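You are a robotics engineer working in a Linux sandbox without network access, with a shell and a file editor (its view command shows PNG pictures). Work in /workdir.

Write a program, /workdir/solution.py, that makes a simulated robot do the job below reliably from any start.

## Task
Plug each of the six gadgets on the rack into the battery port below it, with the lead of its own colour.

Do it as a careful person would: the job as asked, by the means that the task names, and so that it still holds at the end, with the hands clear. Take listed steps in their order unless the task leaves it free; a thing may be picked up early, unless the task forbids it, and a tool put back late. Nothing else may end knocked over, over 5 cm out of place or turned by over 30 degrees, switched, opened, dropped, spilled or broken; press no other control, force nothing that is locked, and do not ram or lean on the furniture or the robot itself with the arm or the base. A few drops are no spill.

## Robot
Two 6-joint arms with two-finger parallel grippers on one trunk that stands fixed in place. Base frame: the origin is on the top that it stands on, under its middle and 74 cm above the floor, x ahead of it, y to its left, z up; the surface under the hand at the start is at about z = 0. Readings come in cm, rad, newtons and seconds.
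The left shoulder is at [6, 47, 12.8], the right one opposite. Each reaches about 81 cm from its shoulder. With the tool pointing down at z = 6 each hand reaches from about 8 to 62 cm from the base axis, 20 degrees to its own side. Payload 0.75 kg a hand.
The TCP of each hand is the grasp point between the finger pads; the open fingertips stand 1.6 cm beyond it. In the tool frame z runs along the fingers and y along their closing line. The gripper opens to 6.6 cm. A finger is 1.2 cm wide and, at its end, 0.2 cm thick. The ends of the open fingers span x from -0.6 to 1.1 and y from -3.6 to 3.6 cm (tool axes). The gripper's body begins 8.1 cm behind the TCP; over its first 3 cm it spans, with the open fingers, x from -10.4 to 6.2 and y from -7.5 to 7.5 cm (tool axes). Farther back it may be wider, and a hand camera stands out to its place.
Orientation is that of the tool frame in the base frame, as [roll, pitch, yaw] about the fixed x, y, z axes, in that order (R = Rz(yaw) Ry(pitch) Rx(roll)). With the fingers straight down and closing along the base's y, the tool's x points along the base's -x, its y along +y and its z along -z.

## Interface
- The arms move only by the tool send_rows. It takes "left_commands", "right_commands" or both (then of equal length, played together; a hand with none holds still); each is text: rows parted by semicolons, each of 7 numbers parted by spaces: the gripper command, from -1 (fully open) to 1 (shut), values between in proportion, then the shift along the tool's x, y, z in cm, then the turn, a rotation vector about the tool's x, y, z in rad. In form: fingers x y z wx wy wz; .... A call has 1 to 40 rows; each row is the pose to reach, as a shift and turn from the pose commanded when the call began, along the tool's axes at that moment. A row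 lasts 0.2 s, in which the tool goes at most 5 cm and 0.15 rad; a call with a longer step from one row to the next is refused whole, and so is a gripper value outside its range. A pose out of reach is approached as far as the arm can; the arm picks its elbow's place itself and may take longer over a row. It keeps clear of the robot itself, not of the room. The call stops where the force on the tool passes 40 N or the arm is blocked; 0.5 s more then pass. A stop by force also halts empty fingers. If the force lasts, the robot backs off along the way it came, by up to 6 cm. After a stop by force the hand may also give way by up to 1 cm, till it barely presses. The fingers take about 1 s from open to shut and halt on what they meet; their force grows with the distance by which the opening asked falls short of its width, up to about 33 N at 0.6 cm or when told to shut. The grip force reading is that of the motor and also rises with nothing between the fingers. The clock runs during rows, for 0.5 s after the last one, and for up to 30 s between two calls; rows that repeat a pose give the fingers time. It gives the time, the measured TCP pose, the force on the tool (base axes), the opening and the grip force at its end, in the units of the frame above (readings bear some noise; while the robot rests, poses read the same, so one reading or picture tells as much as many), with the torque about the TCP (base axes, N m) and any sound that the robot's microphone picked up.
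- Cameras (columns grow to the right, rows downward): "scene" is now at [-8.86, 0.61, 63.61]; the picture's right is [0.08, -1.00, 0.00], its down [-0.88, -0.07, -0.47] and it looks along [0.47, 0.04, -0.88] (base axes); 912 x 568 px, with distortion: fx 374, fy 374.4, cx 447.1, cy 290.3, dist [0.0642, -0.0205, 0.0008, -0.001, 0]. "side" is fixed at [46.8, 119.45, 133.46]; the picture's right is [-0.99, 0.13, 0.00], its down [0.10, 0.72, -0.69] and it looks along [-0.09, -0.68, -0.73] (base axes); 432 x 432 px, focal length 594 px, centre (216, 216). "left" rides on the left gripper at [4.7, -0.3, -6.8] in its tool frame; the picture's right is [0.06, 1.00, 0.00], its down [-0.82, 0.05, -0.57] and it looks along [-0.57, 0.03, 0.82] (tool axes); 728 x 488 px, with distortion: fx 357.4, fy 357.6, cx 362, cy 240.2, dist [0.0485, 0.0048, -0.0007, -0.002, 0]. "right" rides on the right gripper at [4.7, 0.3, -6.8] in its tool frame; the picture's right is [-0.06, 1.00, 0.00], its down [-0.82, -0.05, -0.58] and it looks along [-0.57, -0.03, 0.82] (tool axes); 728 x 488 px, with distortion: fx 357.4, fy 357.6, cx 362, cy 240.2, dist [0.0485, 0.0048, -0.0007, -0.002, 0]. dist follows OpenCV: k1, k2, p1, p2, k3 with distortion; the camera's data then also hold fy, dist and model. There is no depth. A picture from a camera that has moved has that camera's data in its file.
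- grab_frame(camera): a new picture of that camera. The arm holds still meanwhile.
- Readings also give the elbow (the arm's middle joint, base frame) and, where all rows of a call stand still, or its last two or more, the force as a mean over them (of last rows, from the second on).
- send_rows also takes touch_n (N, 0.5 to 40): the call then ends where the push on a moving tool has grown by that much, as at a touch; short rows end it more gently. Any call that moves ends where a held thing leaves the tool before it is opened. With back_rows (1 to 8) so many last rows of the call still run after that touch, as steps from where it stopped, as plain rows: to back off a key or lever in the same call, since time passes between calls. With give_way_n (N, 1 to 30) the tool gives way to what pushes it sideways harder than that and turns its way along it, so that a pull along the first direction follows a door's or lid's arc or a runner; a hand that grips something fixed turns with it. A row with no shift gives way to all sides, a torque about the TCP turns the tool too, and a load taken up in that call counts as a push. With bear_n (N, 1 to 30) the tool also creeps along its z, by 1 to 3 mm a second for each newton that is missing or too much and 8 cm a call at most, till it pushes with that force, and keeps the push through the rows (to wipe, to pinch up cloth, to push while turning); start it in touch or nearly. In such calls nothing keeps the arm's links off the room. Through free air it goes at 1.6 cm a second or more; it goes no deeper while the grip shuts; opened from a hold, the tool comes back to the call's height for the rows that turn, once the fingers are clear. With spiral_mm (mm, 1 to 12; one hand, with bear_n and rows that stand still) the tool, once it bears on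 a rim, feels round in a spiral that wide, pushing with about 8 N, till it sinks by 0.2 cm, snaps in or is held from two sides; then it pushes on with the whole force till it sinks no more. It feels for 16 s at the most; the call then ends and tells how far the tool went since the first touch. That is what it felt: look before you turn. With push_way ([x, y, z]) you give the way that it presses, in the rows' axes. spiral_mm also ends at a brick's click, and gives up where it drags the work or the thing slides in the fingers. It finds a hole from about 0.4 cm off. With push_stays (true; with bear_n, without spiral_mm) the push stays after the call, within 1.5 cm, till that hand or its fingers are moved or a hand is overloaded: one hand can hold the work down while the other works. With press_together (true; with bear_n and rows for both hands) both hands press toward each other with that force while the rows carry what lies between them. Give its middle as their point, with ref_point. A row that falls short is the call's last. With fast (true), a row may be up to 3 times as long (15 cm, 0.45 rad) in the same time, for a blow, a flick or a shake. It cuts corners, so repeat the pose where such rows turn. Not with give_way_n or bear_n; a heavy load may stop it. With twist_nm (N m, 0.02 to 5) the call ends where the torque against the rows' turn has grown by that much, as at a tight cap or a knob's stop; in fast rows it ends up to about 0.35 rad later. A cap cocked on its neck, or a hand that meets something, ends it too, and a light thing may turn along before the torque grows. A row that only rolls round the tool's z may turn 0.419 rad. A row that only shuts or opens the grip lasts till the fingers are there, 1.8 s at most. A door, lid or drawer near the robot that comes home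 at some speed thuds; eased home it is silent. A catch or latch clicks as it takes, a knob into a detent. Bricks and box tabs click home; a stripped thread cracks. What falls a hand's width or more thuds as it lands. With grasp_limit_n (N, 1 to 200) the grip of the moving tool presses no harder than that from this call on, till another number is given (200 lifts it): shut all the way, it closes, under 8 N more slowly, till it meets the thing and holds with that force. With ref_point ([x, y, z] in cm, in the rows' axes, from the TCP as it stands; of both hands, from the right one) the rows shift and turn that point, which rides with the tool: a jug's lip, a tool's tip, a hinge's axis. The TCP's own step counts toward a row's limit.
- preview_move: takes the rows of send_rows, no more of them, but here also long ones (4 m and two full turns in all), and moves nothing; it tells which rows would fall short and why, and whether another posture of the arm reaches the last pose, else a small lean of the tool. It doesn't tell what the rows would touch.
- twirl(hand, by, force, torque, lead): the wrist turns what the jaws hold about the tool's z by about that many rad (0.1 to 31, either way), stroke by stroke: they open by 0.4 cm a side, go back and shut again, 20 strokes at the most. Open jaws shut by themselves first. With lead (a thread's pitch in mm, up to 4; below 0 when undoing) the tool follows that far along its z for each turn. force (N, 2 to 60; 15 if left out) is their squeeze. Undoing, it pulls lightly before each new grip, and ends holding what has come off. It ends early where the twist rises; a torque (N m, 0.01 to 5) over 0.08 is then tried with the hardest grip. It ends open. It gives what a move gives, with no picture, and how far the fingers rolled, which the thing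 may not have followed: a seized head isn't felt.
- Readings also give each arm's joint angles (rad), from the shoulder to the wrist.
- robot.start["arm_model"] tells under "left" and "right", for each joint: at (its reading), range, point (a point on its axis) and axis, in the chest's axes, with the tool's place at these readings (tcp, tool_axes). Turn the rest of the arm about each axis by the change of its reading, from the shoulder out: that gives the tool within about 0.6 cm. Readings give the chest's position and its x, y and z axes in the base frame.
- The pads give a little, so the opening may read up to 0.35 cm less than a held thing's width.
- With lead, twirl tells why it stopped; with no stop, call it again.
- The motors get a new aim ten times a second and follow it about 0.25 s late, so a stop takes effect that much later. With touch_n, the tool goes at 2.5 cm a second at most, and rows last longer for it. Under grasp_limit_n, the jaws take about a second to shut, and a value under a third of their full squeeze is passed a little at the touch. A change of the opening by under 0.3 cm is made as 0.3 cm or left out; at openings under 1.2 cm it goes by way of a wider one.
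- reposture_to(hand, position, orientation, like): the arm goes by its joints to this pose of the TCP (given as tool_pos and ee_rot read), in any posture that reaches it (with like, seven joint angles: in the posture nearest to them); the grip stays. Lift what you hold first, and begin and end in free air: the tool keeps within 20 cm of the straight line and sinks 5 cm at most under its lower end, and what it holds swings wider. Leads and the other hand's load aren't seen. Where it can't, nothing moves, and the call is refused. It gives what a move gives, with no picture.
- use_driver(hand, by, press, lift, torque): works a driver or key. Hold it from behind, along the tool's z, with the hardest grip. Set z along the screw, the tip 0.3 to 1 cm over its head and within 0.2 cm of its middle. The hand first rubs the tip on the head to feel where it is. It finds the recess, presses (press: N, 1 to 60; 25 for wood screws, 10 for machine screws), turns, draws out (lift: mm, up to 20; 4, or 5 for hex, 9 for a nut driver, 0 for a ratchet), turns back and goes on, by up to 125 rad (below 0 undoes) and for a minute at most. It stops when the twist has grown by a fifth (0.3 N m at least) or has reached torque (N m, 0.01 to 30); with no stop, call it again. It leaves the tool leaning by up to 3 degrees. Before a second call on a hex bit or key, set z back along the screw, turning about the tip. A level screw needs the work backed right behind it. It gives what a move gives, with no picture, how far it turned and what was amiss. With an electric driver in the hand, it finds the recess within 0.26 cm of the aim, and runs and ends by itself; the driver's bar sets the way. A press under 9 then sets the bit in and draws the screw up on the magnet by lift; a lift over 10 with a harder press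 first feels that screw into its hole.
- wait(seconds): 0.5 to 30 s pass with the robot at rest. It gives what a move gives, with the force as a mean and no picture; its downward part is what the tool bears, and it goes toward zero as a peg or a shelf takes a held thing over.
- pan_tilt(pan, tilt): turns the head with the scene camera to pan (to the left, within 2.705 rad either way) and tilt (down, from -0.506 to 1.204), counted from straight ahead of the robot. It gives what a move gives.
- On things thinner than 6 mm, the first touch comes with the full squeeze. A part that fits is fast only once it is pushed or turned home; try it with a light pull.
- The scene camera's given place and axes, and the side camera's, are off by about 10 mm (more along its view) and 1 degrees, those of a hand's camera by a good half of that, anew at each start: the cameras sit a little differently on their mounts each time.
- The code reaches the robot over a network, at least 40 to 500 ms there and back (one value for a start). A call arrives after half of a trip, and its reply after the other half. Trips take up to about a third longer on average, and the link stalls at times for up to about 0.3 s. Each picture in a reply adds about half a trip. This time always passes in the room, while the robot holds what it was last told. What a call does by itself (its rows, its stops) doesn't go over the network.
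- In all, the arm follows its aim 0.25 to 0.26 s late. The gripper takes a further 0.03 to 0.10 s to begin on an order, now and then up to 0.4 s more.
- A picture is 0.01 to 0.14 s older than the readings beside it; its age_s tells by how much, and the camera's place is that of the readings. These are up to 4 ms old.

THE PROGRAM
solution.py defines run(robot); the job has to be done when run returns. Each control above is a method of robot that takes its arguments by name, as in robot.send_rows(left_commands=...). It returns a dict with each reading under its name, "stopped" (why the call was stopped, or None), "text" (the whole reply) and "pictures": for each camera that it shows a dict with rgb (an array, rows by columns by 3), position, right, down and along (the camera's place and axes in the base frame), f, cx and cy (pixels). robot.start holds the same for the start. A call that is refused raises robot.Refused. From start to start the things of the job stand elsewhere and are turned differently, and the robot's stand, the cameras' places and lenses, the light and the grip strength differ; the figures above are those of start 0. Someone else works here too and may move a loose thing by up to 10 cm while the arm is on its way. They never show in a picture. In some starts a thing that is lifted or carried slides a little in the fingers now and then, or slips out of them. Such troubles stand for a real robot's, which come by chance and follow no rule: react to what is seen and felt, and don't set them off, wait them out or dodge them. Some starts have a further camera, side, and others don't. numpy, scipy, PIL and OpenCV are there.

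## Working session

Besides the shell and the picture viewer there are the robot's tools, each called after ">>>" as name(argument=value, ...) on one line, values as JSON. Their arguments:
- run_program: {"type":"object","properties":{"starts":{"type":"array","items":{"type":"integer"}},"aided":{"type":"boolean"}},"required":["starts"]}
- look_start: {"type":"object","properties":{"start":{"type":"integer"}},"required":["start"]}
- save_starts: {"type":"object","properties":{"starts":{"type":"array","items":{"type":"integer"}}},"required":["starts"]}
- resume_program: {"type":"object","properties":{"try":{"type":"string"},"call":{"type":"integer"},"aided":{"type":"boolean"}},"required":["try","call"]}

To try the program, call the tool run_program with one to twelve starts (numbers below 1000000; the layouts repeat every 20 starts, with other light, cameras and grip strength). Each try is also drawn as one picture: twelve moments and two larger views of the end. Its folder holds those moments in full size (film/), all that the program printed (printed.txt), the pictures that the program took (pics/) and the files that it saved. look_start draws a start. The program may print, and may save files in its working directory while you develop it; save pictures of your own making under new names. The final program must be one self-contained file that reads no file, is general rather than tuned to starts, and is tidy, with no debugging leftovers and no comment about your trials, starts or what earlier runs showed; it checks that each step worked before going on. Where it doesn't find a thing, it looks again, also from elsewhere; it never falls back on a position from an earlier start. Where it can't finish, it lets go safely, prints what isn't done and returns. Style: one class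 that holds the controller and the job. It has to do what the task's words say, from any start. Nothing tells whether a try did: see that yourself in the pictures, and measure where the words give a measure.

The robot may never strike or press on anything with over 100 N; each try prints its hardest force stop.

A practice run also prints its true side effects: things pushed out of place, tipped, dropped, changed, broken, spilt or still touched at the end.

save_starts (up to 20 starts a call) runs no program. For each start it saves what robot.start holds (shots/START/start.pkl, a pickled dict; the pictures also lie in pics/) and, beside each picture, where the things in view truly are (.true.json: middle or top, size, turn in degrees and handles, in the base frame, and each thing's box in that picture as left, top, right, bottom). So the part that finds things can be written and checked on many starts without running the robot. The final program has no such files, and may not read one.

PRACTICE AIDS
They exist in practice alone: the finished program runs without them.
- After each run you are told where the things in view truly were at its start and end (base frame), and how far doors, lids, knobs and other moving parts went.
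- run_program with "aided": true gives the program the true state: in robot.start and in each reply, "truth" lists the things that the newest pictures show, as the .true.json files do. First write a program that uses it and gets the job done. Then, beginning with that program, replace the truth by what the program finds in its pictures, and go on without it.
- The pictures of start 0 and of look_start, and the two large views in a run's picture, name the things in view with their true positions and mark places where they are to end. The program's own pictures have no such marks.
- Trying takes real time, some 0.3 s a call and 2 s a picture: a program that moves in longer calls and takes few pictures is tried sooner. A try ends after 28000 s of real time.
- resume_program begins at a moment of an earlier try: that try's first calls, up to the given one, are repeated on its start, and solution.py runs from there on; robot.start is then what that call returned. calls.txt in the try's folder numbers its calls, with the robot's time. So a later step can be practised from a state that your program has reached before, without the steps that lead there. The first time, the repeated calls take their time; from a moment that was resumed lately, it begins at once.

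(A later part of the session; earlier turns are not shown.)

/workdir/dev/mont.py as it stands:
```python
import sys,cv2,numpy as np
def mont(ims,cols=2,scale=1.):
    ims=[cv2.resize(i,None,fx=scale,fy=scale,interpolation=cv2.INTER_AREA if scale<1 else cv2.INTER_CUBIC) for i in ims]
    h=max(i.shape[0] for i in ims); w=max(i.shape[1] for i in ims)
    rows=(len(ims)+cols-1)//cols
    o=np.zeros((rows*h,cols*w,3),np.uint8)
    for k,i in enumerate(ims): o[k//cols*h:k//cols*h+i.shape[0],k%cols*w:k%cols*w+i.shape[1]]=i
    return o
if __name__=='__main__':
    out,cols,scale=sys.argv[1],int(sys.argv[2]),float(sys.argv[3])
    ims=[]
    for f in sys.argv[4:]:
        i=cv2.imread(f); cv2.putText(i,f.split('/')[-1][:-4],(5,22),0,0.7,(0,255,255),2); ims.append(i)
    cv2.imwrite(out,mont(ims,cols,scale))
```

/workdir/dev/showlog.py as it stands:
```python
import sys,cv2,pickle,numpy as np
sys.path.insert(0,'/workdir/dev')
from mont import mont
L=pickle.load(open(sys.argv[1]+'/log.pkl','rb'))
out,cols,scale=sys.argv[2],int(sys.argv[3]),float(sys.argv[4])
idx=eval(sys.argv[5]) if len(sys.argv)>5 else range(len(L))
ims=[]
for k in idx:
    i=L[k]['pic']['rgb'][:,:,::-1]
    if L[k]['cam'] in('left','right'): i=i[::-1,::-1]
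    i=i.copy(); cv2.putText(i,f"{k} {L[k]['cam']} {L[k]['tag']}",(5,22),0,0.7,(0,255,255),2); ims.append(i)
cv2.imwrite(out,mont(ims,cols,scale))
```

```bash
cd /workdir; R=$(ls -d runs/* | tail -1); grep -v -E "^(left_|right_|chest|head|time_s)" $R/printed.txt | sed 's/ pics=\[\]//; s/ stop=None//' | cut -c1-190; python3 dev/showlog.py $R /tmp/m0.png 3 0.7 "range(0,9)"; python3 dev/showlog.py $R /tmp/m1.png 3 0.6 "range(9,20)"
```

```text
mv t=2.2 right p=[ 27.95 -29.81  20.06] err=[-0.05  0.19  0.06] rerr=[0.3 0.3 0.2] F=[2.8, 3.3, 2.7] w=6.6 gf=0.0
mv t=4.1 left p=[21.96  5.32 16.09] err=[-0.04  0.32  0.09] rerr=[ 0.5 -0.5 -0.2] F=[-2.8, 7.0, -0.2] w=6.6 gf=0.0
mv t=5.3 left p=[21.98  5.2  16.08] err=[-0.02  0.2   0.08] rerr=[ 0.4 -0.4 -0.2] F=[-2.4, 6.4, 0.1] w=6.6 gf=0.0
mv t=7.4 left p=[21.98  5.09 16.01] err=[-0.02  0.09  0.01] rerr=[ 0.3 -0.3 -0.2] F=[-4.1, 7.4, -2.8] w=3.3 gf=0.1
mv t=9.3 left p=[21.98  5.09 16.01] err=[-0.02  0.09  0.01] rerr=[ 0.4 -0.3 -0.3] F=[-0.5, 1.9, 0.4] w=1.72 gf=0.0
mv t=11.0 left p=[21.99  5.09 16.01] err=[-0.01  0.09  0.01] rerr=[ 0.4 -0.3 -0.3] F=[-1.6, 2.0, -0.5] w=0.0 gf=25.9
mv t=12.9 left p=[30.14  4.93  6.55] err=[ 0.14 -0.07  0.55] rerr=[-0.4  0.1  0. ] F=[0.7, 0.0, 3.0] w=3.3 gf=0.0
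step0 t=13.8 left p=[30.23  4.96  6.42] err=[ 0.13 -0.04  0.42] rerr=[-0.4 -0.1  0. ] F=[-0.6, 0.6, 2.5] w=3.3 gf=0.2
step0 t=14.7 left p=[30.23  4.96  6.38] err=[ 0.03 -0.04  0.38] rerr=[-0.3 -0.1  0. ] F=[-0.8, 0.8, 3.0] w=3.3 gf=0.0
step0 t=15.5 left p=[30.23  5.    6.17] err=[-0.07  0.    0.17] rerr=[-0.1  0.1 -0.1] F=[-3.9, 3.2, 1.2] w=3.3 gf=0.0
step0 t=16.4 left p=[30.26  5.01  6.16] err=[-0.14  0.01  0.16] rerr=[-0.1  0.1 -0.1] F=[-2.6, 5.0, 0.8] w=3.3 gf=0.1
step0 t=17.2 left p=[30.35  5.06  6.09] err=[-0.15  0.06  0.09] rerr=[-0.   0.1  0.1] F=[-2.9, 4.9, 0.8] w=3.3 gf=0.0
step0 t=18.1 left p=[30.44  5.07  6.06] err=[-0.16  0.07  0.06] rerr=[ 0.1  0.1 -0. ] F=[-3.4, 6.0, 0.0] w=3.3 gf=0.0
step0 t=19.0 left p=[30.44  5.07  6.06] err=[-0.06  0.07  0.06] rerr=[ 0.1  0.1 -0. ] F=[-3.1, 6.0, -0.2] w=3.3 gf=0.0
step0 t=19.8 left p=[30.44  5.07  6.06] err=[0.04 0.07 0.06] rerr=[ 0.1  0.1 -0. ] F=[-1.9, 4.5, -0.3] w=3.3 gf=0.0
step0 t=20.7 left p=[30.44  5.07  6.06] err=[0.14 0.07 0.06] rerr=[ 0.1  0.1 -0. ] F=[-1.7, 3.2, 0.8] w=3.3 gf=0.0
step0 t=21.6 left p=[30.38  5.04  6.07] err=[0.18 0.04 0.07] rerr=[ 0.   0.1 -0. ] F=[-0.7, 1.5, 0.7] w=3.3 gf=0.1
step0 t=22.4 left p=[30.35  5.02  6.07] err=[0.25 0.02 0.07] rerr=[0.  0.1 0.1] F=[1.2, -2.4, 0.6] w=3.3 gf=0.1
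step0 t=23.3 left p=[30.19  4.95  6.04] err=[ 0.19 -0.05  0.04] rerr=[ 0.   0.1 -0. ] F=[1.8, -3.6, 1.8] w=3.3 gf=0.2
step0 t=24.1 left p=[30.17  5.03  5.95] err=[ 0.27  0.03 -0.05] rerr=[ 0.1  0.2 -0. ] F=[2.6, -4.0, 2.0] w=3.3 gf=0.1
step0 t=25.0 left p=[30.04  4.97  5.92] err=[ 0.24 -0.03 -0.08] rerr=[ 0.1  0.2 -0. ] F=[2.5, -3.7, 1.3] w=3.3 gf=0.0
step0 t=25.9 left p=[30.03  4.98  5.9 ] err=[ 0.03 -0.02 -0.1 ] rerr=[0.2 0.2 0. ] F=[1.3, -3.8, 0.1] w=3.3 gf=0.1
step1 t=26.7 left p=[30.04  4.97  5.9 ] err=[ 0.04 -0.13 -0.1 ] rerr=[ 0.1  0.2 -0. ] F=[1.5, -5.0, 1.7] w=3.3 gf=0.1
step1 t=27.6 left p=[29.98  5.04  5.77] err=[-0.02 -0.16 -0.23] rerr=[0.2 0.2 0. ] F=[2.9, -5.7, 1.1] w=3.3 gf=0.0
step1 t=28.4 left p=[29.92  5.25  5.58] err=[-0.08 -0.05 -0.42] rerr=[ 0.4  0.2 -0. ] F=[2.8, -5.5, 0.3] w=3.3 gf=0.1
step1 t=29.3 left p=[29.87  5.33  5.43] err=[-0.13 -0.07 -0.57] rerr=[0.7 0.5 0. ] F=[3.1, -7.8, -0.6] w=3.3 gf=0.0
step1 t=30.2 left p=[29.93  5.4   5.39] err=[-0.07 -0.1  -0.61] rerr=[0.7 0.5 0. ] F=[3.2, -7.5, -0.8] w=3.3 gf=0.1
step1 t=31.0 left p=[29.86  5.58  5.22] err=[-0.14 -0.02 -0.78] rerr=[0.9 0.6 0. ] F=[3.6, -8.5, -1.4] w=3.3 gf=0.0
step1 t=31.9 left p=[29.89  5.59  5.22] err=[-0.11  0.09 -0.78] rerr=[0.9 0.6 0. ] F=[2.3, -4.0, -1.7] w=3.3 gf=0.0
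step1 t=32.7 left p=[29.89  5.59  5.23] err=[-0.11  0.19 -0.77] rerr=[0.9 0.6 0. ] F=[0.9, -1.2, -2.6] w=3.3 gf=0.1
step1 t=33.6 left p=[29.9   5.56  5.26] err=[-0.1   0.26 -0.74] rerr=[0.8 0.5 0. ] F=[-1.3, 1.6, -2.4] w=3.3 gf=0.0
step1 t=34.4 left p=[29.92  5.52  5.32] err=[-0.08  0.32 -0.68] rerr=[0.7 0.5 0. ] F=[-1.3, 2.5, -2.1] w=3.3 gf=0.1
step1 t=35.3 left p=[30.01  5.35  5.51] err=[ 0.01  0.25 -0.49] rerr=[0.5 0.3 0.1] F=[-1.0, 2.9, -1.6] w=3.3 gf=0.1
step1 t=36.1 left p=[30.06  5.26  5.62] err=[ 0.06  0.26 -0.38] rerr=[0.4 0.3 0.1] F=[-1.5, 4.5, -1.1] w=3.3 gf=0.0
step1 t=37.0 left p=[30.11  5.16  5.78] err=[ 0.11  0.26 -0.22] rerr=[0.2 0.2 0.1] F=[-2.5, 4.6, -1.9] w=3.3 gf=0.1
step1 t=37.9 left p=[30.14  4.98  5.99] err=[ 0.14  0.18 -0.01] rerr=[0.  0.1 0.1] F=[-2.7, 6.4, -1.0] w=3.3 gf=0.1
step1 t=38.7 left p=[30.14  4.97  5.99] err=[ 0.14 -0.03 -0.01] rerr=[0.  0.1 0.1] F=[-1.4, 1.6, -0.3] w=3.3 gf=0.0
step2 t=39.7 left p=[30.14  4.97  5.99] err=[ 0.14 -0.03 -0.11] rerr=[0.  0.1 0.1] F=[-0.1, 0.7, -0.8] w=3.3 gf=0.1
step2 t=40.5 left p=[30.14  4.97  5.99] err=[ 0.14 -0.03 -0.21] rerr=[0.  0.1 0.1] F=[1.1, -2.4, 0.2] w=3.3 gf=0.0
step2 t=41.4 left p=[30.13  5.01  5.99] err=[ 0.13  0.01 -0.31] rerr=[0.1 0.1 0.1] F=[1.0, -1.2, -0.9] w=3.3 gf=0.1
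step2 t=42.2 left p=[30.1   5.08  5.99] err=[ 0.1   0.08 -0.41] rerr=[0.3 0.2 0.1] F=[-0.5, 0.5, -2.4] w=3.3 gf=0.0
step2 t=43.1 left p=[30.08  5.17  5.97] err=[ 0.08  0.17 -0.53] rerr=[0.5 0.3 0.2] F=[-0.7, 1.3, -2.4] w=3.3 gf=0.0
step2 t=44.0 left p=[30.05  5.24  5.97] err=[ 0.05  0.24 -0.63] rerr=[0.7 0.3 0.2] F=[-1.1, 2.4, -2.2] w=3.3 gf=0.1
step2 t=44.8 left p=[30.08  5.19  6.02] err=[ 0.08  0.19 -0.48] rerr=[0.6 0.2 0.2] F=[-1.4, 3.8, -2.2] w=3.3 gf=0.1
step2 t=45.7 left p=[30.08  5.19  6.02] err=[ 0.08  0.19 -0.38] rerr=[0.6 0.2 0.2] F=[0.7, -0.5, -0.9] w=3.3 gf=0.0
step2 t=46.5 left p=[30.06  5.17  6.02] err=[ 0.06  0.17 -0.28] rerr=[0.5 0.2 0.2] F=[0.5, -1.3, 0.2] w=3.3 gf=0.1
step2 t=47.4 left p=[30.07  5.14  6.03] err=[ 0.07  0.14 -0.17] rerr=[0.4 0.2 0.2] F=[0.3, -0.4, 0.0] w=3.3 gf=0.1
step2 t=48.2 left p=[30.12  5.04  6.03] err=[ 0.12  0.04 -0.07] rerr=[0.2 0.2 0.1] F=[0.9, -3.2, 0.7] w=3.3 gf=0.0
step2 t=49.1 left p=[30.13  5.03  6.03] err=[0.13 0.03 0.03] rerr=[0.2 0.1 0.1] F=[0.4, 1.6, 1.7] w=3.3 gf=0.1
step2 t=49.9 left p=[30.16  4.93  6.03] err=[ 0.16 -0.07  0.13] rerr=[-0.1 -0.1  0.1] F=[1.9, -3.1, 1.5] w=3.3 gf=0.0
step2 t=50.8 left p=[30.16  4.92  6.  ] err=[ 0.16 -0.08  0.2 ] rerr=[-0.2 -0.1  0.1] F=[1.4, -2.5, 1.5] w=3.3 gf=0.0
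step2 t=51.6 left p=[30.16  4.92  6.  ] err=[ 0.16 -0.08 -0.  ] rerr=[-0.2 -0.1  0.1] F=[0.6, -0.9, 0.4] w=3.3 gf=0.1
wait t=55.3 left p=[30.16  4.92  6.  ] err=[ 0.16 -0.08 -0.  ] rerr=[-0.2 -0.1  0.1] F=[0.5, -1.8, -0.2] w=3.3 gf=0.0
mv t=58.0 left p=[30.24 33.64 11.94] err=[ 0.24 -0.36 -0.06] rerr=[-0.4 -0.1 -0.1] F=[3.8, -3.0, -0.4] w=3.3 gf=0.0
mv t=59.8 left p=[45.2  33.94  6.01] err=[-0.4  -0.06  0.01] rerr=[-0.4  0.6 -0.1] F=[-5.2, 1.7, 0.2] w=3.3 gf=0.0
mv t=60.9 left p=[45.7  33.69  3.97] err=[ 0.1  -0.31  0.47] rerr=[-0.8 -0.1 -0.2] F=[1.6, -0.4, 2.0] w=3.3 gf=0.2
touch t=63.8 left p=[45.73 33.69  2.37] err=[ 0.13 -0.31  1.37] rerr=[-0.8 -0.1  0.1] F=[-0.7, -0.5, 1.4] w=3.3 gf=0.0 stop=stopped in row 11 (left hand): the force on the tool changed by as
left joints allow a turn about the tool's z of: [3.491, -2.618]
stopped in row 11 (left hand): the force on the tool changed by as much as was asked; the commanded pose now lies on the row's line, as far along as the tool got
null t=64.9 left p=[45.68 33.73  2.37] err=[-0.05  0.04  0.  ] rerr=[-0.7  0.2  0.2] F=[0.2, -0.3, 0.7] w=3.3 gf=0.4
mv t=65.8 left p=[45.63 33.76  2.36] err=[-0.1   0.07 -0.16] rerr=[-0.6  0.3  0.3] F=[2.5, -0.4, 0.8] w=3.3 gf=0.5
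mv t=67.5 left p=[45.58 33.72  2.37] err=[-0.15  0.03 -0.15] rerr=[-0.6  0.3 -0.2] F=[2.8, -1.6, -0.2] w=1.58 gf=32.5
left joints allow a turn about the tool's z of: [3.491, -2.618]
    {'name': 'green lead', 'centre': [32.2, 32.8, 0.9], 'corners': [[43.9, 33.5, 1.2], [24.4, 33.8, 0.8], [24.6, 31.6, 0.8], [43.9, 33.5, 1.2]], 'top_z': 1.2}
    {'name': 'green wide plug', 'centre': [45.9, 33.4, 1.2], 'size': [1.7, 1.2, 4.5], 'yaw': -93.0, 'tilt': 90, 'foot_top_z': [0.6, 1.8]}
    {'name': 'green narrow plug', 'centre': [38.2, 31.1, 1.2], 'size': [1.4, 1.2, 4.2], 'yaw': -90.0, 'tilt': 90, 'foot_top_z': [0.6, 1.8]}
mv t=69.1 left p=[44.64 34.12 11.14] err=[-0.36  0.12 -0.86] rerr=[-0.3  1.1 -0.3] F=[0.3, -0.6, -3.7] w=1.58 gf=32.6
    {'name': 'green lead', 'centre': [32.6, 34.2, 3.8], 'corners': [[26.0, 36.6, 1.2], [25.7, 34.1, 0.8], [43.0, 34.1, 10.0], [43.0, 34.1, 10.0]], 'top_z': 10.0}
    {'name': 'green wide plug', 'centre': [45.0, 34.0, 10.0], 'size': [1.7, 1.2, 4.5], 'yaw': -93.0, 'tilt': 89, 'foot_top_z': [9.4, 10.7]}
    {'name': 'green narrow plug', 'centre': [38.6, 31.1, 1.2], 'size': [1.4, 1.2, 4.2], 'yaw': -97.0, 'tilt': 90, 'foot_top_z': [0.6, 1.8]}
58.15717053413391
mv t=71.4 left p=[34.95 34.32 24.49] err=[-0.05  0.32 -0.51] rerr=[-0.1  0.9 -0.1] F=[0.6, -0.1, -3.6] w=1.58 gf=32.9
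    {'name': 'green lead', 'centre': [29.6, 34.2, 11.0], 'corners': [[25.9, 36.5, 6.9], [25.9, 36.4, 6.4], [36.9, 30.5, 2.2], [36.9, 30.5, 2.2]], 'top_z': 23.4}
    {'name': 'green wide plug', 'centre': [35.5, 34.5, 23.4], 'size': [1.7, 1.2, 4.5], 'yaw': -91.0, 'tilt': 90, 'foot_top_z': [22.8, 24.0]}
    {'name': 'green narrow plug', 'centre': [38.7, 30.0, 1.7], 'size': [1.4, 1.2, 4.2], 'yaw': 164.0, 'tilt': 74, 'foot_top_z': [0.4, 2.9]}
mv t=73.5 left p=[32.71 32.57 39.97] err=[-0.29  0.57 -0.03] rerr=[-0.4  0.1 -0.3] F=[-3.1, 2.4, -6.7] w=1.58 gf=32.9
    {'name': 'green lead', 'centre': [23.9, 34.0, 25.1], 'corners': [[18.6, 33.8, 9.9], [18.6, 33.8, 9.9], [31.2, 32.5, 38.9], [31.2, 32.5, 38.9]], 'top_z': 38.9}
    {'name': 'green wide plug', 'centre': [33.3, 32.6, 38.9], 'size': [1.7, 1.2, 4.5], 'yaw': -89.0, 'tilt': 91, 'foot_top_z': [38.3, 39.6]}
    {'name': 'green narrow plug', 'centre': [18.0, 33.8, 8.0], 'size': [1.4, 1.2, 4.2], 'yaw': 88.0, 'tilt': 18, 'foot_top_z': [5.8, 10.2]}
mv t=75.6 left p=[29.66 15.39 40.13] err=[-0.34  0.39  0.13] rerr=[ 0.1 -0.1 -0.6] F=[-3.9, 6.5, -8.2] w=1.58 gf=33.5
    {'name': 'green lead', 'centre': [24.1, 10.9, 24.8], 'corners': [[25.6, 14.7, 37.6], [24.2, 3.8, 10.3], [24.2, 3.8, 10.3], [28.0, 15.0, 39.0]], 'top_z': 39.0}
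    {'name': 'green wide plug', 'centre': [30.1, 15.0, 39.0], 'size': [1.7, 1.2, 4.5], 'yaw': -89.0, 'tilt': 91, 'foot_top_z': [38.4, 39.7]}
    {'name': 'green narrow plug', 'centre': [24.4, 2.9, 8.6], 'size': [1.4, 1.2, 4.2], 'yaw': 112.0, 'tilt': 28, 'foot_top_z': [6.3, 10.8]}
mv t=76.7 left p=[29.69 15.38 40.18] err=[-0.31 15.38  0.18] rerr=[-0.1 -0.2 -0.2] F=[-2.3, 5.3, -5.2] w=1.58 gf=32.8
    {'name': 'green lead', 'centre': [24.1, 18.6, 24.6], 'corners': [[23.3, 21.7, 8.5], [23.3, 21.6, 8.9], [25.4, 15.1, 37.2], [28.0, 15.0, 39.0]], 'top_z': 39.0}
    {'name': 'green wide plug', 'centre': [30.1, 15.0, 39.0], 'size': [1.7, 1.2, 4.5], 'yaw': -89.0, 'tilt': 92, 'foot_top_z': [38.4, 39.7]}
    {'name': 'green narrow plug', 'centre': [23.4, 22.1, 6.6], 'size': [1.4, 1.2, 4.2], 'yaw': 89.0, 'tilt': 13, 'foot_top_z': [4.4, 8.9]}
mv t=79.1 left p=[28.14 15.06 32.61] err=[ 0.14 15.06 -0.39] rerr=[0.7 0.2 0.1] F=[4.5, -6.9, 4.9] w=1.58 gf=32.6
    {'name': 'green lead', 'centre': [21.2, 18.3, 18.4], 'corners': [[19.2, 22.4, 15.3], [19.2, 22.4, 15.3], [26.3, 14.7, 31.4], [26.7, 14.7, 31.4]], 'top_z': 31.4}
    {'name': 'green wide plug', 'centre': [28.7, 14.7, 31.5], 'size': [1.7, 1.2, 4.5], 'yaw': -90.0, 'tilt': 92, 'foot_top_z': [30.8, 32.2]}
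    {'name': 'green narrow plug', 'centre': [22.7, 17.7, 2.0], 'size': [1.4, 1.2, 4.2], 'yaw': 94.0, 'tilt': 24, 'foot_top_z': [-0.3, 4.3]}
mv t=82.4 left p=[20.   15.08 24.66] err=[ 0.   15.08 -0.34] rerr=[ 0.6  0.1 -0.1] F=[1.9, -7.2, 2.6] w=1.58 gf=33.4
    {'name': 'green lead', 'centre': [13.1, 16.7, 11.2], 'corners': [[8.3, 18.4, 8.2], [8.3, 18.3, 7.2], [18.7, 14.7, 23.5], [19.6, 17.4, 1.5]], 'top_z': 23.5}
    {'name': 'green wide plug', 'centre': [20.7, 14.6, 23.6], 'size': [1.7, 1.2, 4.5], 'yaw': -91.0, 'tilt': 92, 'foot_top_z': [22.9, 24.3]}
    {'name': 'green narrow plug', 'centre': [21.4, 17.7, 1.0], 'size': [1.4, 1.2, 4.2], 'yaw': -173.0, 'tilt': 76, 'foot_top_z': [-0.2, 2.2]}
mv t=86.1 left p=[17.02 19.15 11.82] err=[ 0.02 15.15 -0.18] rerr=[ 0.3 -0.2  0.1] F=[2.1, -6.2, 0.0] w=1.58 gf=32.6
    {'name': 'green lead', 'centre': [9.7, 18.8, 4.7], 'corners': [[4.0, 19.8, 6.4], [3.8, 19.3, 4.3], [19.2, 17.6, 0.9], [19.2, 17.6, 0.9]], 'top_z': 10.6}
    {'name': 'green wide plug', 'centre': [17.7, 18.6, 10.7], 'size': [1.7, 1.2, 4.5], 'yaw': -92.0, 'tilt': 92, 'foot_top_z': [10.0, 11.4]}
    {'name': 'green narrow plug', 'centre': [21.1, 17.7, 0.8], 'size': [1.4, 1.2, 4.2], 'yaw': -175.0, 'tilt': 87, 'foot_top_z': [0.0, 1.6]}
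mv t=89.6 left p=[28.76 20.42  8.07] err=[-0.24 15.42  0.07] rerr=[ 0.1 -0.1  0. ] F=[-3.9, 3.2, -0.3] w=1.58 gf=33.1
    {'name': 'green lead', 'centre': [16.0, 19.6, 2.1], 'corners': [[9.0, 21.4, 0.4], [8.9, 18.2, 0.2], [27.3, 20.1, 6.9], [27.3, 20.1, 6.9]], 'top_z': 6.9}
    {'name': 'green wide plug', 'centre': [29.3, 20.0, 6.9], 'size': [1.7, 1.2, 4.5], 'yaw': -93.0, 'tilt': 91, 'foot_top_z': [6.3, 7.6]}
    {'name': 'green narrow plug', 'centre': [21.1, 17.6, 0.6], 'size': [1.4, 1.2, 4.2], 'yaw': -78.0, 'tilt': 90, 'foot_top_z': [0.0, 1.2]}
mv t=93.7 right p=[30.57 -9.97 11.91] err=[-0.43  0.03 -0.09] rerr=[-0.3  0.4  0.7] F=[-4.2, -4.3, 0.7] w=6.6 gf=0.1
105.84782934188843
```

```bash
cd /workdir; python3 -c "
import pickle
R=pickle.load(open('runs/003_start0/recs.pkl','rb'))
base=set(R[0])
for r in R:
    e={k:r[k] for k in r if k not in base and 'allow' not in k}
    if e: print(r['time_s'],e)
"; grep -n -B1 -A1 "76.7" runs/003_start0/calls.txt
```

```text
5.3 {'left_mean force': [-2.98, 5.98, -1.05], 'right_mean force': [3.56, 3.78, 2.54]}
7.4 {'left_mean force': [-3.62, 7.36, -2.19], 'right_mean force': [3.72, 3.77, 2.21]}
9.3 {'left_mean force': [-1.43, 3.17, -0.76], 'right_mean force': [3.46, 3.77, 2.45]}
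11.0 {'left_mean force': [-1.09, 2.62, -0.18], 'right_mean force': [3.58, 4.08, 2.41]}
63.8 {'stopped in row 11 (left hand)': "the force on the tool changed by as much as was asked; the commanded pose now lies on the row's line, as far along as the tool got"}
64.9 {'left_mean force': [1.09, -0.51, 0.92], 'right_mean force': [-0.32, -0.03, -0.45]}
67.5 {'left_mean force': [2.5, -1.29, -0.24], 'right_mean force': [-0.27, -0.31, -0.45]}
76.7 {'left hand out of reach, approached as far as the arm can': 'row 1 (row 1: joint 5 at its end (1 is at the shoulder); short by 2.9 cm and 0.0 rad)'}
75-75 73.7 s grab_frame
76:76 75.6 s send_rows
77-77 75.7 s grab_frame
78:78 76.7 s send_rows
79-79 76.8 s grab_frame
```

View /tmp/m0.png

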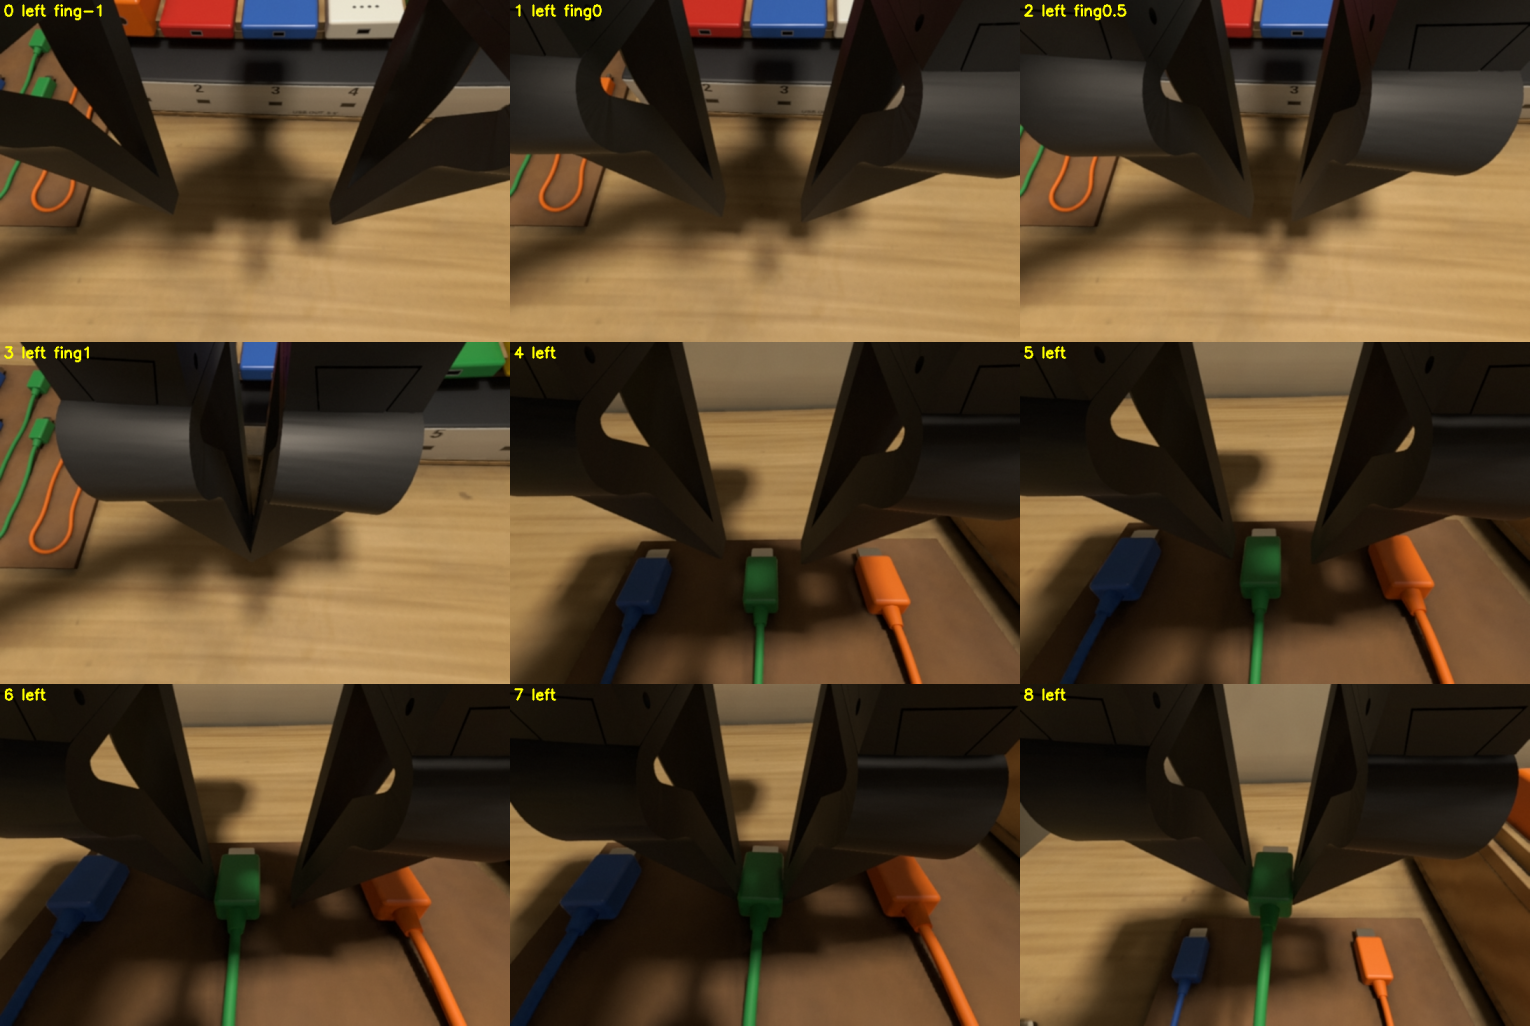

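View /tmp/m1.png

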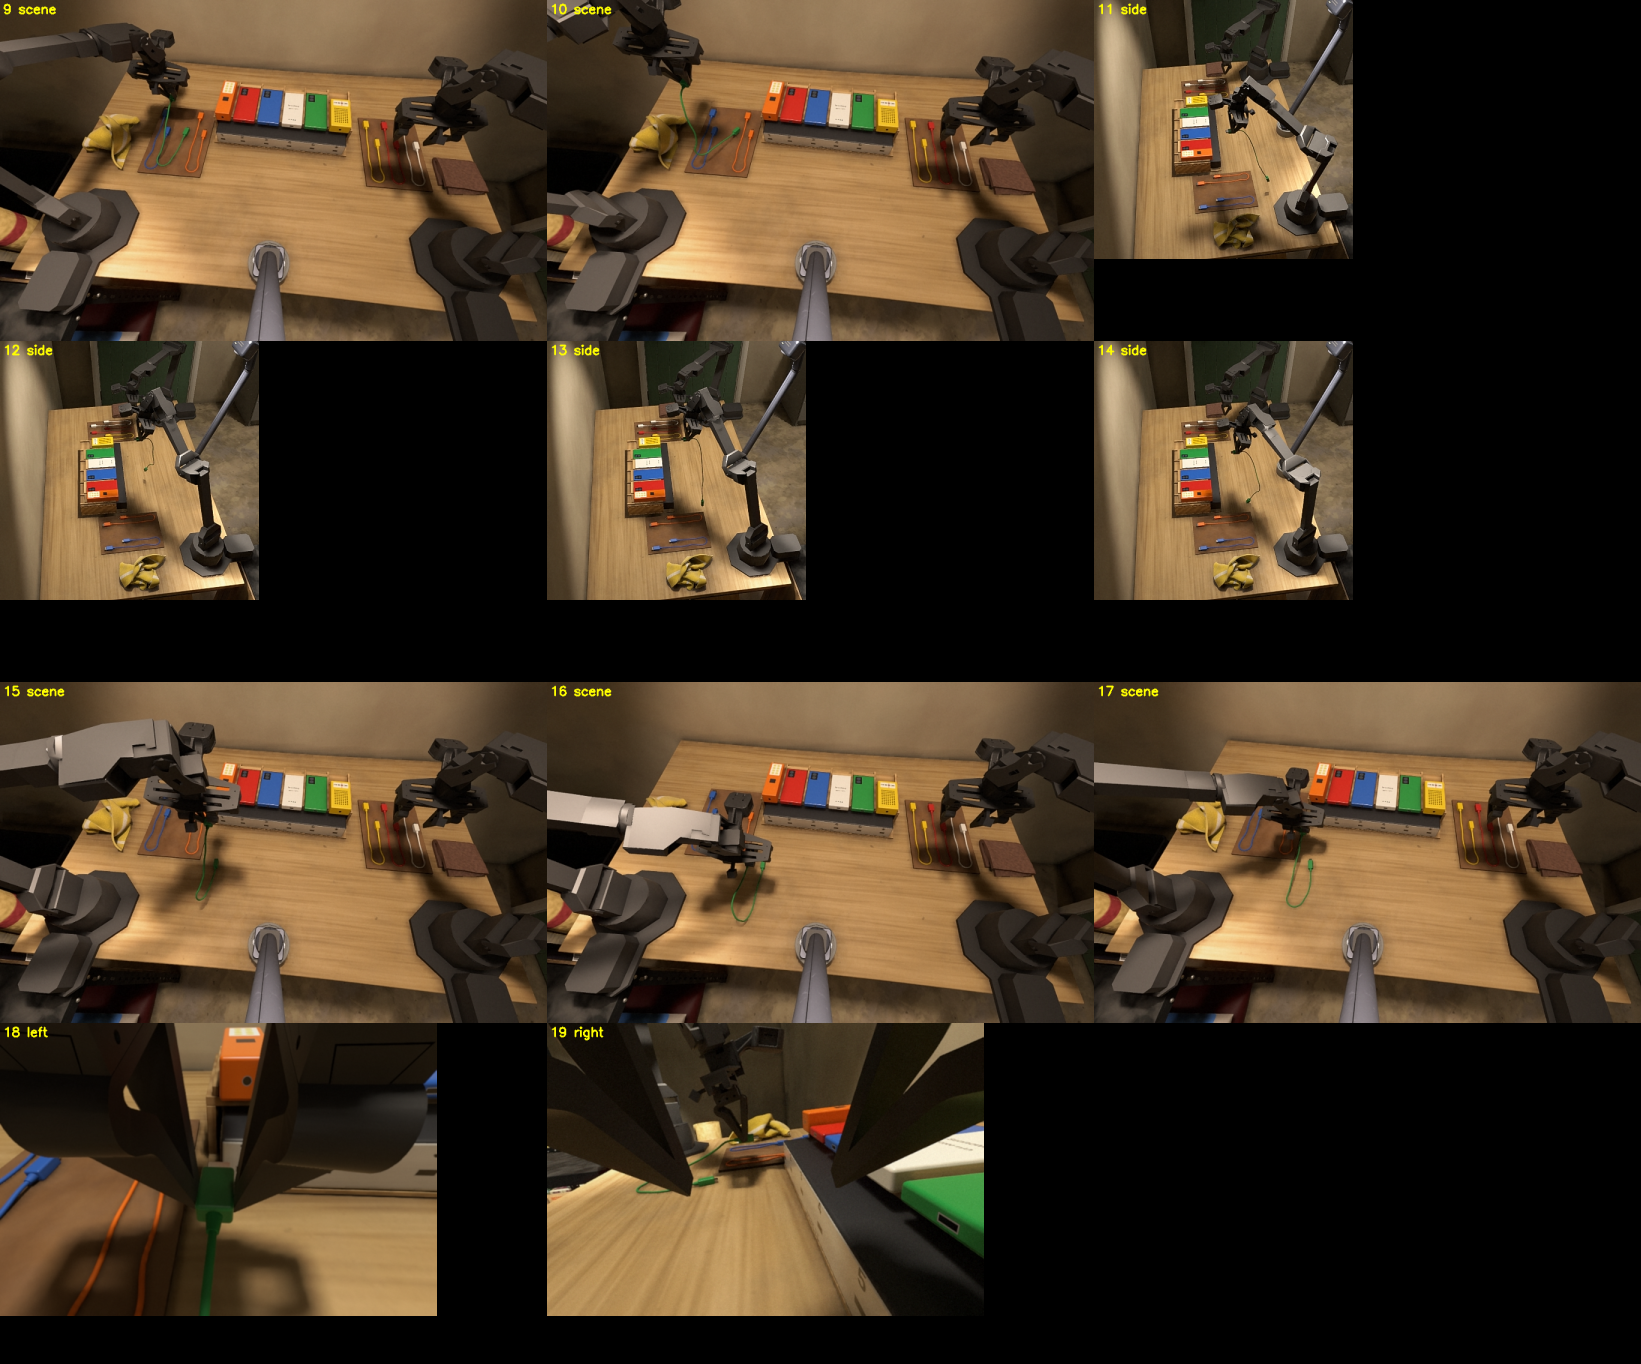

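```bash
cd /workdir; cat > dev/kin.py <<'E'
import numpy as np
from scipy.spatial.transform import Rotation as Rot
class Kin:
    def __init__(s,m,chest=(0,0,12.8)):
        k=[0,1,3,4,5,6]
        s.q0=np.array(m['at'])[k]; s.P=np.array(m['point'])[k]+chest; s.A=np.array(m['axis'])[k]; s.A/=np.linalg.norm(s.A,axis=1)[:,None]
        s.t=np.array(m['tcp'])+chest; s.R=Rot.from_matrix(np.array(m['tool_axes']).T).as_matrix(); s.rng=np.array(m['range'])[k]
    def fk(s,q):
        R=np.eye(3); t=np.zeros(3); A=[];P=[]
        for a,p,d in zip(s.A,s.P,q-s.q0):
            A.append(R@a); P.append(R@p+t)
            r=Rot.from_rotvec(a*d).as_matrix(); t=t+R@(p-r@p); R=R@r
        p=R@s.t+t; A=np.array(A)
        return p,R@s.R,np.vstack([np.cross(A,p-np.array(P)).T,A.T])
    def ik(s,p,R,q):
        q=np.array(q,float)
        for i in range(30):
            p0,R0,J=s.fk(q); e=np.r_[p-p0,Rot.from_matrix(R@R0.T).as_rotvec()]
            d=np.linalg.solve(J,e); q+=d/max(1,np.abs(d).max()/.3)
            if np.abs(d).max()<1e-7: break
        return q
E
cat > dev/an1.py <<'E'
import pickle,sys
sys.path.insert(0,'dev')
from kin import *
np.set_printoptions(precision=1,suppress=True,linewidth=170)
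S=pickle.load(open('shots/0/start.pkl','rb')); K=Kin(S['arm_model']['left'])
R=pickle.load(open('runs/003_start0/recs.pkl','rb'))
qp=None
for r in R[1:58]:
    q=np.array(r['left_joint angles'])[[0,1,3,4,5,6]]
    qm=K.ik(np.array(r['left_tool_pos']),Rot.from_euler('xyz',r['left_ee_rot']).as_matrix(),q)
    qc=K.ik(*r['cmd'],q); J=K.fk(q)[2].copy(); J[:3]/=100
    tau=J.T@np.r_[r['left_contact_force'],r['left_wrist_torque']]
    f=lambda v:' '.join(f'{x:5.1f}' for x in v)
    print(r['tag'][-2:],'| e',f((qc-qm)*1e3),'| mv',f(np.clip((qm-qp)*1e3,-99,99)) if qp is not None else '','| tau',' '.join(f'{x:5.2f}' for x in -tau),f'{np.abs(qm-q).max()*1e3:.1f}')
    qp=qm
E
python3 dev/an1.py
```

```text
mv | e  -2.6   8.8  -9.1  11.8  -2.8  -0.4 | mv  | tau -0.12 -0.01 -1.87  0.26 -1.66  0.01 1.3
mv | e  -2.3   5.0  -3.9   9.2  -3.4  -0.5 | mv  -0.3   3.7  -5.2   2.7   0.7   0.2 | tau -0.01  0.07 -1.65  0.26 -1.54 -0.03 0.7
mv | e  -2.5   1.1  -0.4   6.9  -3.0  -0.7 | mv   0.2   3.9  -3.5   2.3  -0.4   0.1 | tau -0.50 -0.75 -2.38  0.19 -1.36  0.01 1.8
mv | e  -2.7   0.3   0.9   7.5  -4.6  -0.1 | mv   0.3   0.9  -1.3  -0.6   1.6  -0.6 | tau  0.08  0.18 -0.37  0.02 -0.45  0.00 1.4
mv | e  -2.5   0.1   1.2   7.5  -4.7   0.1 | mv  -0.2   0.2  -0.3  -0.0   0.1  -0.2 | tau -0.35 -0.18 -0.72 -0.13 -0.52  0.00 1.5
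mv | e   3.6   6.4   9.2  -5.4  -9.1   7.1 | mv  29.4  45.4  99.0 -99.0 -99.0  99.0 | tau  0.30  1.34  0.85  0.14 -0.03  0.01 1.6
p0 | e   2.7   7.0   3.1  -2.1  -1.9   3.8 | mv  -1.1   0.8   3.8  -3.1  -6.7   1.1 | tau -0.07  0.95  0.29 -0.07 -0.32 -0.01 2.2
p0 | e   0.8   6.5   2.6  -2.0  -3.5   1.8 | mv  -0.0   1.9  -1.8   0.2   2.2  -0.1 | tau -0.05  1.15  0.33 -0.07 -0.40 -0.05 0.5
p0 | e  -0.5   4.4  -1.2  -2.4  -1.1   1.6 | mv  -0.6   3.4   1.5   0.6  -1.8  -2.0 | tau -0.78  0.12 -1.21 -0.47 -1.02 -0.06 2.5
p0 | e  -1.7   5.5  -3.4  -2.2  -0.3   0.1 | mv  -0.7   0.3  -0.1   0.0  -0.3  -0.6 | tau  0.15 -0.01 -1.52 -0.13 -1.13 -0.03 3.1
p0 | e  -1.9   4.9  -4.8  -1.0  -0.5  -3.0 | mv  -1.8   2.1  -0.9  -0.9   0.8   0.9 | tau  0.01 -0.14 -1.66 -0.17 -1.26 -0.02 1.2
p0 | e  -2.3   3.9  -4.3  -0.2  -1.8  -1.7 | mv  -1.5   2.3  -2.8  -0.5   1.9  -3.5 | tau  0.07 -0.53 -2.18 -0.21 -1.42 -0.02 1.3
p0 | e  -0.4   2.5  -1.9  -0.5  -2.4   0.5 | mv   0.0   0.0   0.0   0.0   0.0   0.0 | tau  0.20 -0.51 -2.09 -0.17 -1.30 -0.04 1.3
p0 | e   1.5   1.1   0.4  -0.7  -2.9   2.7 | mv   0.0   0.0   0.0   0.0   0.0   0.0 | tau  0.34 -0.47 -1.59 -0.07 -0.98 -0.03 1.3
p0 | e   3.5  -0.2   2.7  -1.0  -3.5   4.8 | mv   0.0   0.0   0.0   0.0   0.0   0.0 | tau  0.11  0.10 -0.92 -0.11 -0.75 -0.04 1.3
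p0 | e   4.2  -0.8   4.0  -1.6  -3.0   5.9 | mv   1.2  -0.8   0.9   0.4  -1.0   1.1 | tau  0.09  0.17 -0.36 -0.07 -0.37 -0.02 1.0
p0 | e   5.3  -2.6   7.0  -1.6  -4.4   5.1 | mv   0.8   0.4  -0.7  -0.2   0.8   3.0 | tau -0.04  0.34  0.87  0.00  0.41 -0.02 0.7
p0 | e   3.5  -3.9   8.1  -1.6  -4.1   5.5 | mv   3.7  -0.1   1.2  -0.2  -0.8   1.7 | tau -0.06  0.99  1.62  0.03  0.67 -0.03 1.5
p0 | e   6.4  -4.9   6.9  -3.2  -3.2   8.6 | mv  -0.9  -0.3   3.4   1.4  -1.4  -0.9 | tau  0.19  1.11  1.87  0.13  0.78 -0.03 1.8
p0 | e   5.2  -6.6   8.6  -3.2  -3.4   7.5 | mv   3.1   0.3   0.6  -0.3  -0.3   3.3 | tau  0.23  0.77  1.58  0.17  0.71 -0.04 2.5
p0 | e   0.9  -4.9   5.0  -1.8  -4.3   2.3 | mv   0.5   1.0  -0.9  -0.8   1.9   0.8 | tau -0.33  0.12  1.06 -0.08  0.60 -0.01 1.7
p1 | e   0.4  -7.0   8.5  -2.7  -3.9   2.5 | mv  -0.5  -0.7   1.2   0.8  -2.4  -0.7 | tau -0.50  0.97  1.89 -0.10  0.85 -0.04 2.4
p1 | e  -1.4  -9.8   8.6  -1.5  -3.4  -0.3 | mv   0.9   0.0   4.7  -1.3  -2.6   2.3 | tau -0.05  0.76  2.09  0.02  1.06 -0.07 1.0
p1 | e  -1.9 -10.8   3.4  -0.4  -1.4  -1.4 | mv  -0.5  -1.9   9.9  -1.2  -4.0   0.6 | tau -0.08  0.42  1.85  0.04  1.05 -0.04 2.3
p1 | e  -2.4 -16.3   7.8  -2.5  -6.4  -1.2 | mv  -0.4   2.7   0.3   1.9   3.0  -0.7 | tau -0.52  0.14  2.27 -0.09  1.48 -0.02 2.4
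p1 | e  -1.6 -18.5  10.0  -2.5  -6.3  -0.3 | mv  -1.8  -0.6   2.5  -0.1  -2.2  -1.4 | tau -0.39  0.04  2.15 -0.07  1.42 -0.05 1.9
p1 | e  -1.9 -19.6   5.9  -2.9  -4.6  -0.4 | mv  -0.6  -1.7   8.8   0.3  -3.7  -0.4 | tau -0.42 -0.19  2.29 -0.11  1.59 -0.08 2.1
p1 | e  -0.3 -17.0   1.5  -2.8  -2.5   0.8 | mv  -0.7   0.1  -0.2   0.0  -0.0  -0.7 | tau  0.05 -0.56  0.87 -0.01  0.79 -0.04 1.9
p1 | e   0.6 -14.0  -3.1  -2.7  -0.8   1.4 | mv   0.0  -0.1  -0.1   0.0   0.3  -0.1 | tau  0.15 -1.09 -0.24 -0.13  0.30 -0.07 1.9
p1 | e   0.9 -10.8  -7.7  -0.9   2.2   0.6 | mv   0.7  -0.4  -0.1  -1.7  -1.0   1.4 | tau -0.14 -1.17 -1.20 -0.29 -0.29 -0.05 1.4
p1 | e   2.2  -7.5 -10.9  -1.8   4.2   1.3 | mv  -0.4  -0.4  -1.5   1.0   0.1  -0.1 | tau  0.04 -1.01 -1.29 -0.19 -0.37 -0.02 2.0
p1 | e   3.2  -5.7  -7.3  -1.7   3.1   1.0 | mv  -0.1   1.0  -8.3   0.1   3.1   0.8 | tau  0.23 -0.81 -1.25 -0.10 -0.44  0.01 1.3
p1 | e   4.1  -3.8  -6.6  -1.4   2.0   2.2 | mv   0.1   1.0  -5.5  -0.2   3.1  -0.6 | tau  0.51 -0.65 -1.58 -0.11 -0.75 -0.10 1.8
p1 | e   5.0   0.2  -7.8  -1.2   3.7   2.5 | mv   0.0  -1.2  -3.5  -0.1   0.4   0.2 | tau  0.05 -1.09 -2.00 -0.22 -0.87 -0.03 1.4
p1 | e   4.6   2.5  -4.4  -0.9   1.7   3.0 | mv   1.3   0.6  -8.2  -0.2   4.1  -0.1 | tau  0.39 -0.75 -2.23 -0.12 -1.18 -0.02 2.9
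p1 | e   2.7  -3.5   5.7  -1.2  -2.6   2.0 | mv   0.1   0.3  -0.5   0.0   0.2   0.1 | tau -0.21 -0.17 -0.61 -0.21 -0.28 -0.02 2.1
p2 | e   2.7  -4.8   4.2  -0.9   0.0   1.4 | mv   0.0   0.0   0.0   0.0   0.0   0.0 | tau  0.12 -0.31 -0.32 -0.08 -0.02 -0.02 2.1
p2 | e   2.7  -6.1   2.7  -0.6   2.7   0.8 | mv  -0.0  -0.0   0.0   0.0  -0.0  -0.0 | tau -0.10  0.46  1.06 -0.03  0.70 -0.06 2.1
p2 | e   2.6  -6.7   0.3   0.1   4.7  -0.2 | mv   0.0  -0.6   1.0  -0.5   0.7   0.3 | tau  0.11 -0.14  0.39  0.02  0.47 -0.02 1.1
p2 | e   2.9  -7.7  -1.4  -0.5   3.8  -0.1 | mv  -0.3  -0.3   0.2   0.9   3.6  -0.7 | tau -0.12 -1.01 -0.72 -0.15  0.04 -0.01 1.3
p2 | e   3.4  -9.1  -3.1  -0.7   2.5  -0.1 | mv  -0.5   0.1   0.2   0.5   4.0  -0.6 | tau  0.01 -1.07 -0.97 -0.16 -0.13 -0.03 1.8
p2 | e   3.1 -10.5  -4.3   0.1   0.9  -1.2 | mv   0.3   0.1  -0.3  -0.5   4.3   0.5 | tau  0.11 -1.06 -1.28 -0.14 -0.37 -0.03 1.9
p2 | e   2.8  -8.8  -1.9   1.0  -0.5  -1.1 | mv   0.3  -0.4  -0.9  -1.2  -1.3   0.6 | tau  0.30 -1.19 -1.75 -0.10 -0.69  0.00 1.6
p2 | e   2.8  -7.6  -0.4   0.7  -3.2  -0.5 | mv   0.0   0.0   0.0   0.0   0.0   0.0 | tau  0.23 -0.56 -0.21  0.01 -0.05 -0.03 1.6
p2 | e   2.6  -5.5  -0.4  -0.3  -3.5   0.1 | mv   0.2  -0.8   1.4   0.7  -2.4  -0.0 | tau -0.06  0.00  0.30 -0.01  0.09 -0.01 2.0
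p2 | e   2.3  -4.3   1.5   0.1  -5.3   0.2 | mv   0.3   0.1  -0.3  -0.6  -1.0   0.5 | tau  0.08 -0.14 -0.03 -0.04 -0.08 -0.02 1.3
p2 | e   3.1  -4.3   5.0  -1.9  -4.9   2.5 | mv  -0.8   1.2  -2.1   1.7  -3.0  -1.7 | tau -0.34  0.36  1.01 -0.13  0.46 -0.03 1.9
p2 | e   2.5  -3.0   6.2  -0.0  -6.7   1.4 | mv   0.7  -0.0   0.3  -2.2  -0.9   1.7 | tau  0.61  0.53 -0.10  0.14 -0.46 -0.03 1.2
p2 | e   2.3  -1.5   7.1  -0.2  -3.5   1.8 | mv   0.1  -0.1   0.5  -0.1  -5.9   0.2 | tau  0.11  0.77  1.36  0.10  0.53 -0.03 1.4
p2 | e   2.6   0.2   6.7  -1.2  -2.9   2.7 | mv  -0.3  -0.5   1.9   0.7  -3.3  -0.3 | tau  0.04  0.69  1.10  0.06  0.35 -0.02 2.0
p2 | e   2.6  -2.4   3.8  -0.6   2.5   1.5 | mv   0.0   0.0   0.0   0.0   0.0   0.0 | tau  0.01  0.33  0.51 -0.03  0.29 -0.00 2.0
mv | e  -3.0 -11.7   7.8  -4.6   8.1  -1.3 | mv -99.0 -99.0  99.0  77.9 -98.7 -99.0 | tau -0.26  0.09  1.54  0.00  1.10  0.03 0.8
mv | e   0.4   7.1  -8.6 -14.3  -4.8   9.1 | mv -99.0  99.0 -99.0  46.8 -99.0 -99.0 | tau -0.02 -0.48 -2.04  0.01 -1.26  0.03 1.0
mv | e  -0.2   6.3   9.1 -18.7  -9.0  14.7 | mv   0.5  45.6  14.1  -2.4 -72.0   4.2 | tau  0.10  0.84  1.03 -0.04  0.25 -0.06 1.4
ch | e  -0.5  25.2  17.1 -21.1 -35.1  14.6 | mv   0.3  31.3  17.0  -5.9 -48.7  11.4 | tau -0.27  0.79  0.46 -0.22  0.23 -0.06 1.8
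ll | e   6.6   2.5  -3.5 -18.7   3.4  13.7 | mv  -0.6   0.7  -1.9   1.1   6.4   1.5 | tau -0.02  0.53  0.51 -0.16  0.29 -0.10 2.3
mv | e   6.3  -0.4  -5.3 -16.6   5.4  11.5 | mv   0.3  -0.1   0.3  -1.6   2.5   1.6 | tau  0.24  0.80  1.36 -0.07  0.72 -0.11 2.1
```

```bash
cd /workdir; cat > dev/zoom.py <<'E'
import pickle,sys,cv2,numpy as np
sys.path.insert(0,'/workdir/dev')
from mont import mont
def crop(run,k,x,y,w=130,h=130,s=3,gam=0.7):
    d=pickle.load(open(f'/workdir/runs/{run}/log.pkl','rb'))[k]
    i=d['pic']['rgb'][::-1,::-1,::-1]
    i=i[max(0,y-h//2):y+h//2,max(0,x-w//2):x+w//2]
    i=(255*(i/255.)**gam).astype(np.uint8)
    return cv2.resize(i,None,fx=s,fy=s,interpolation=cv2.INTER_CUBIC)
if __name__=='__main__':
    a='002_start0';b='003_start0'
    ims=[crop(a,6,367,285),crop(a,5,380,295),crop(a,4,400,320),crop(b,8,360,290),crop(a,16,290,161,65,65,6),crop(a,16,459,131,65,65,6),crop(a,16,299,290,97,97,4),crop(a,18,308,152,65,65,6),crop(a,8,70,320),crop(a,3,140,405),crop(a,14,660,245),crop(a,16,680,245,97,97,4)]
    cv2.imwrite('/tmp/m0.png',mont(ims,4))
E
python3 dev/zoom.py
```

```text
(no output)
```

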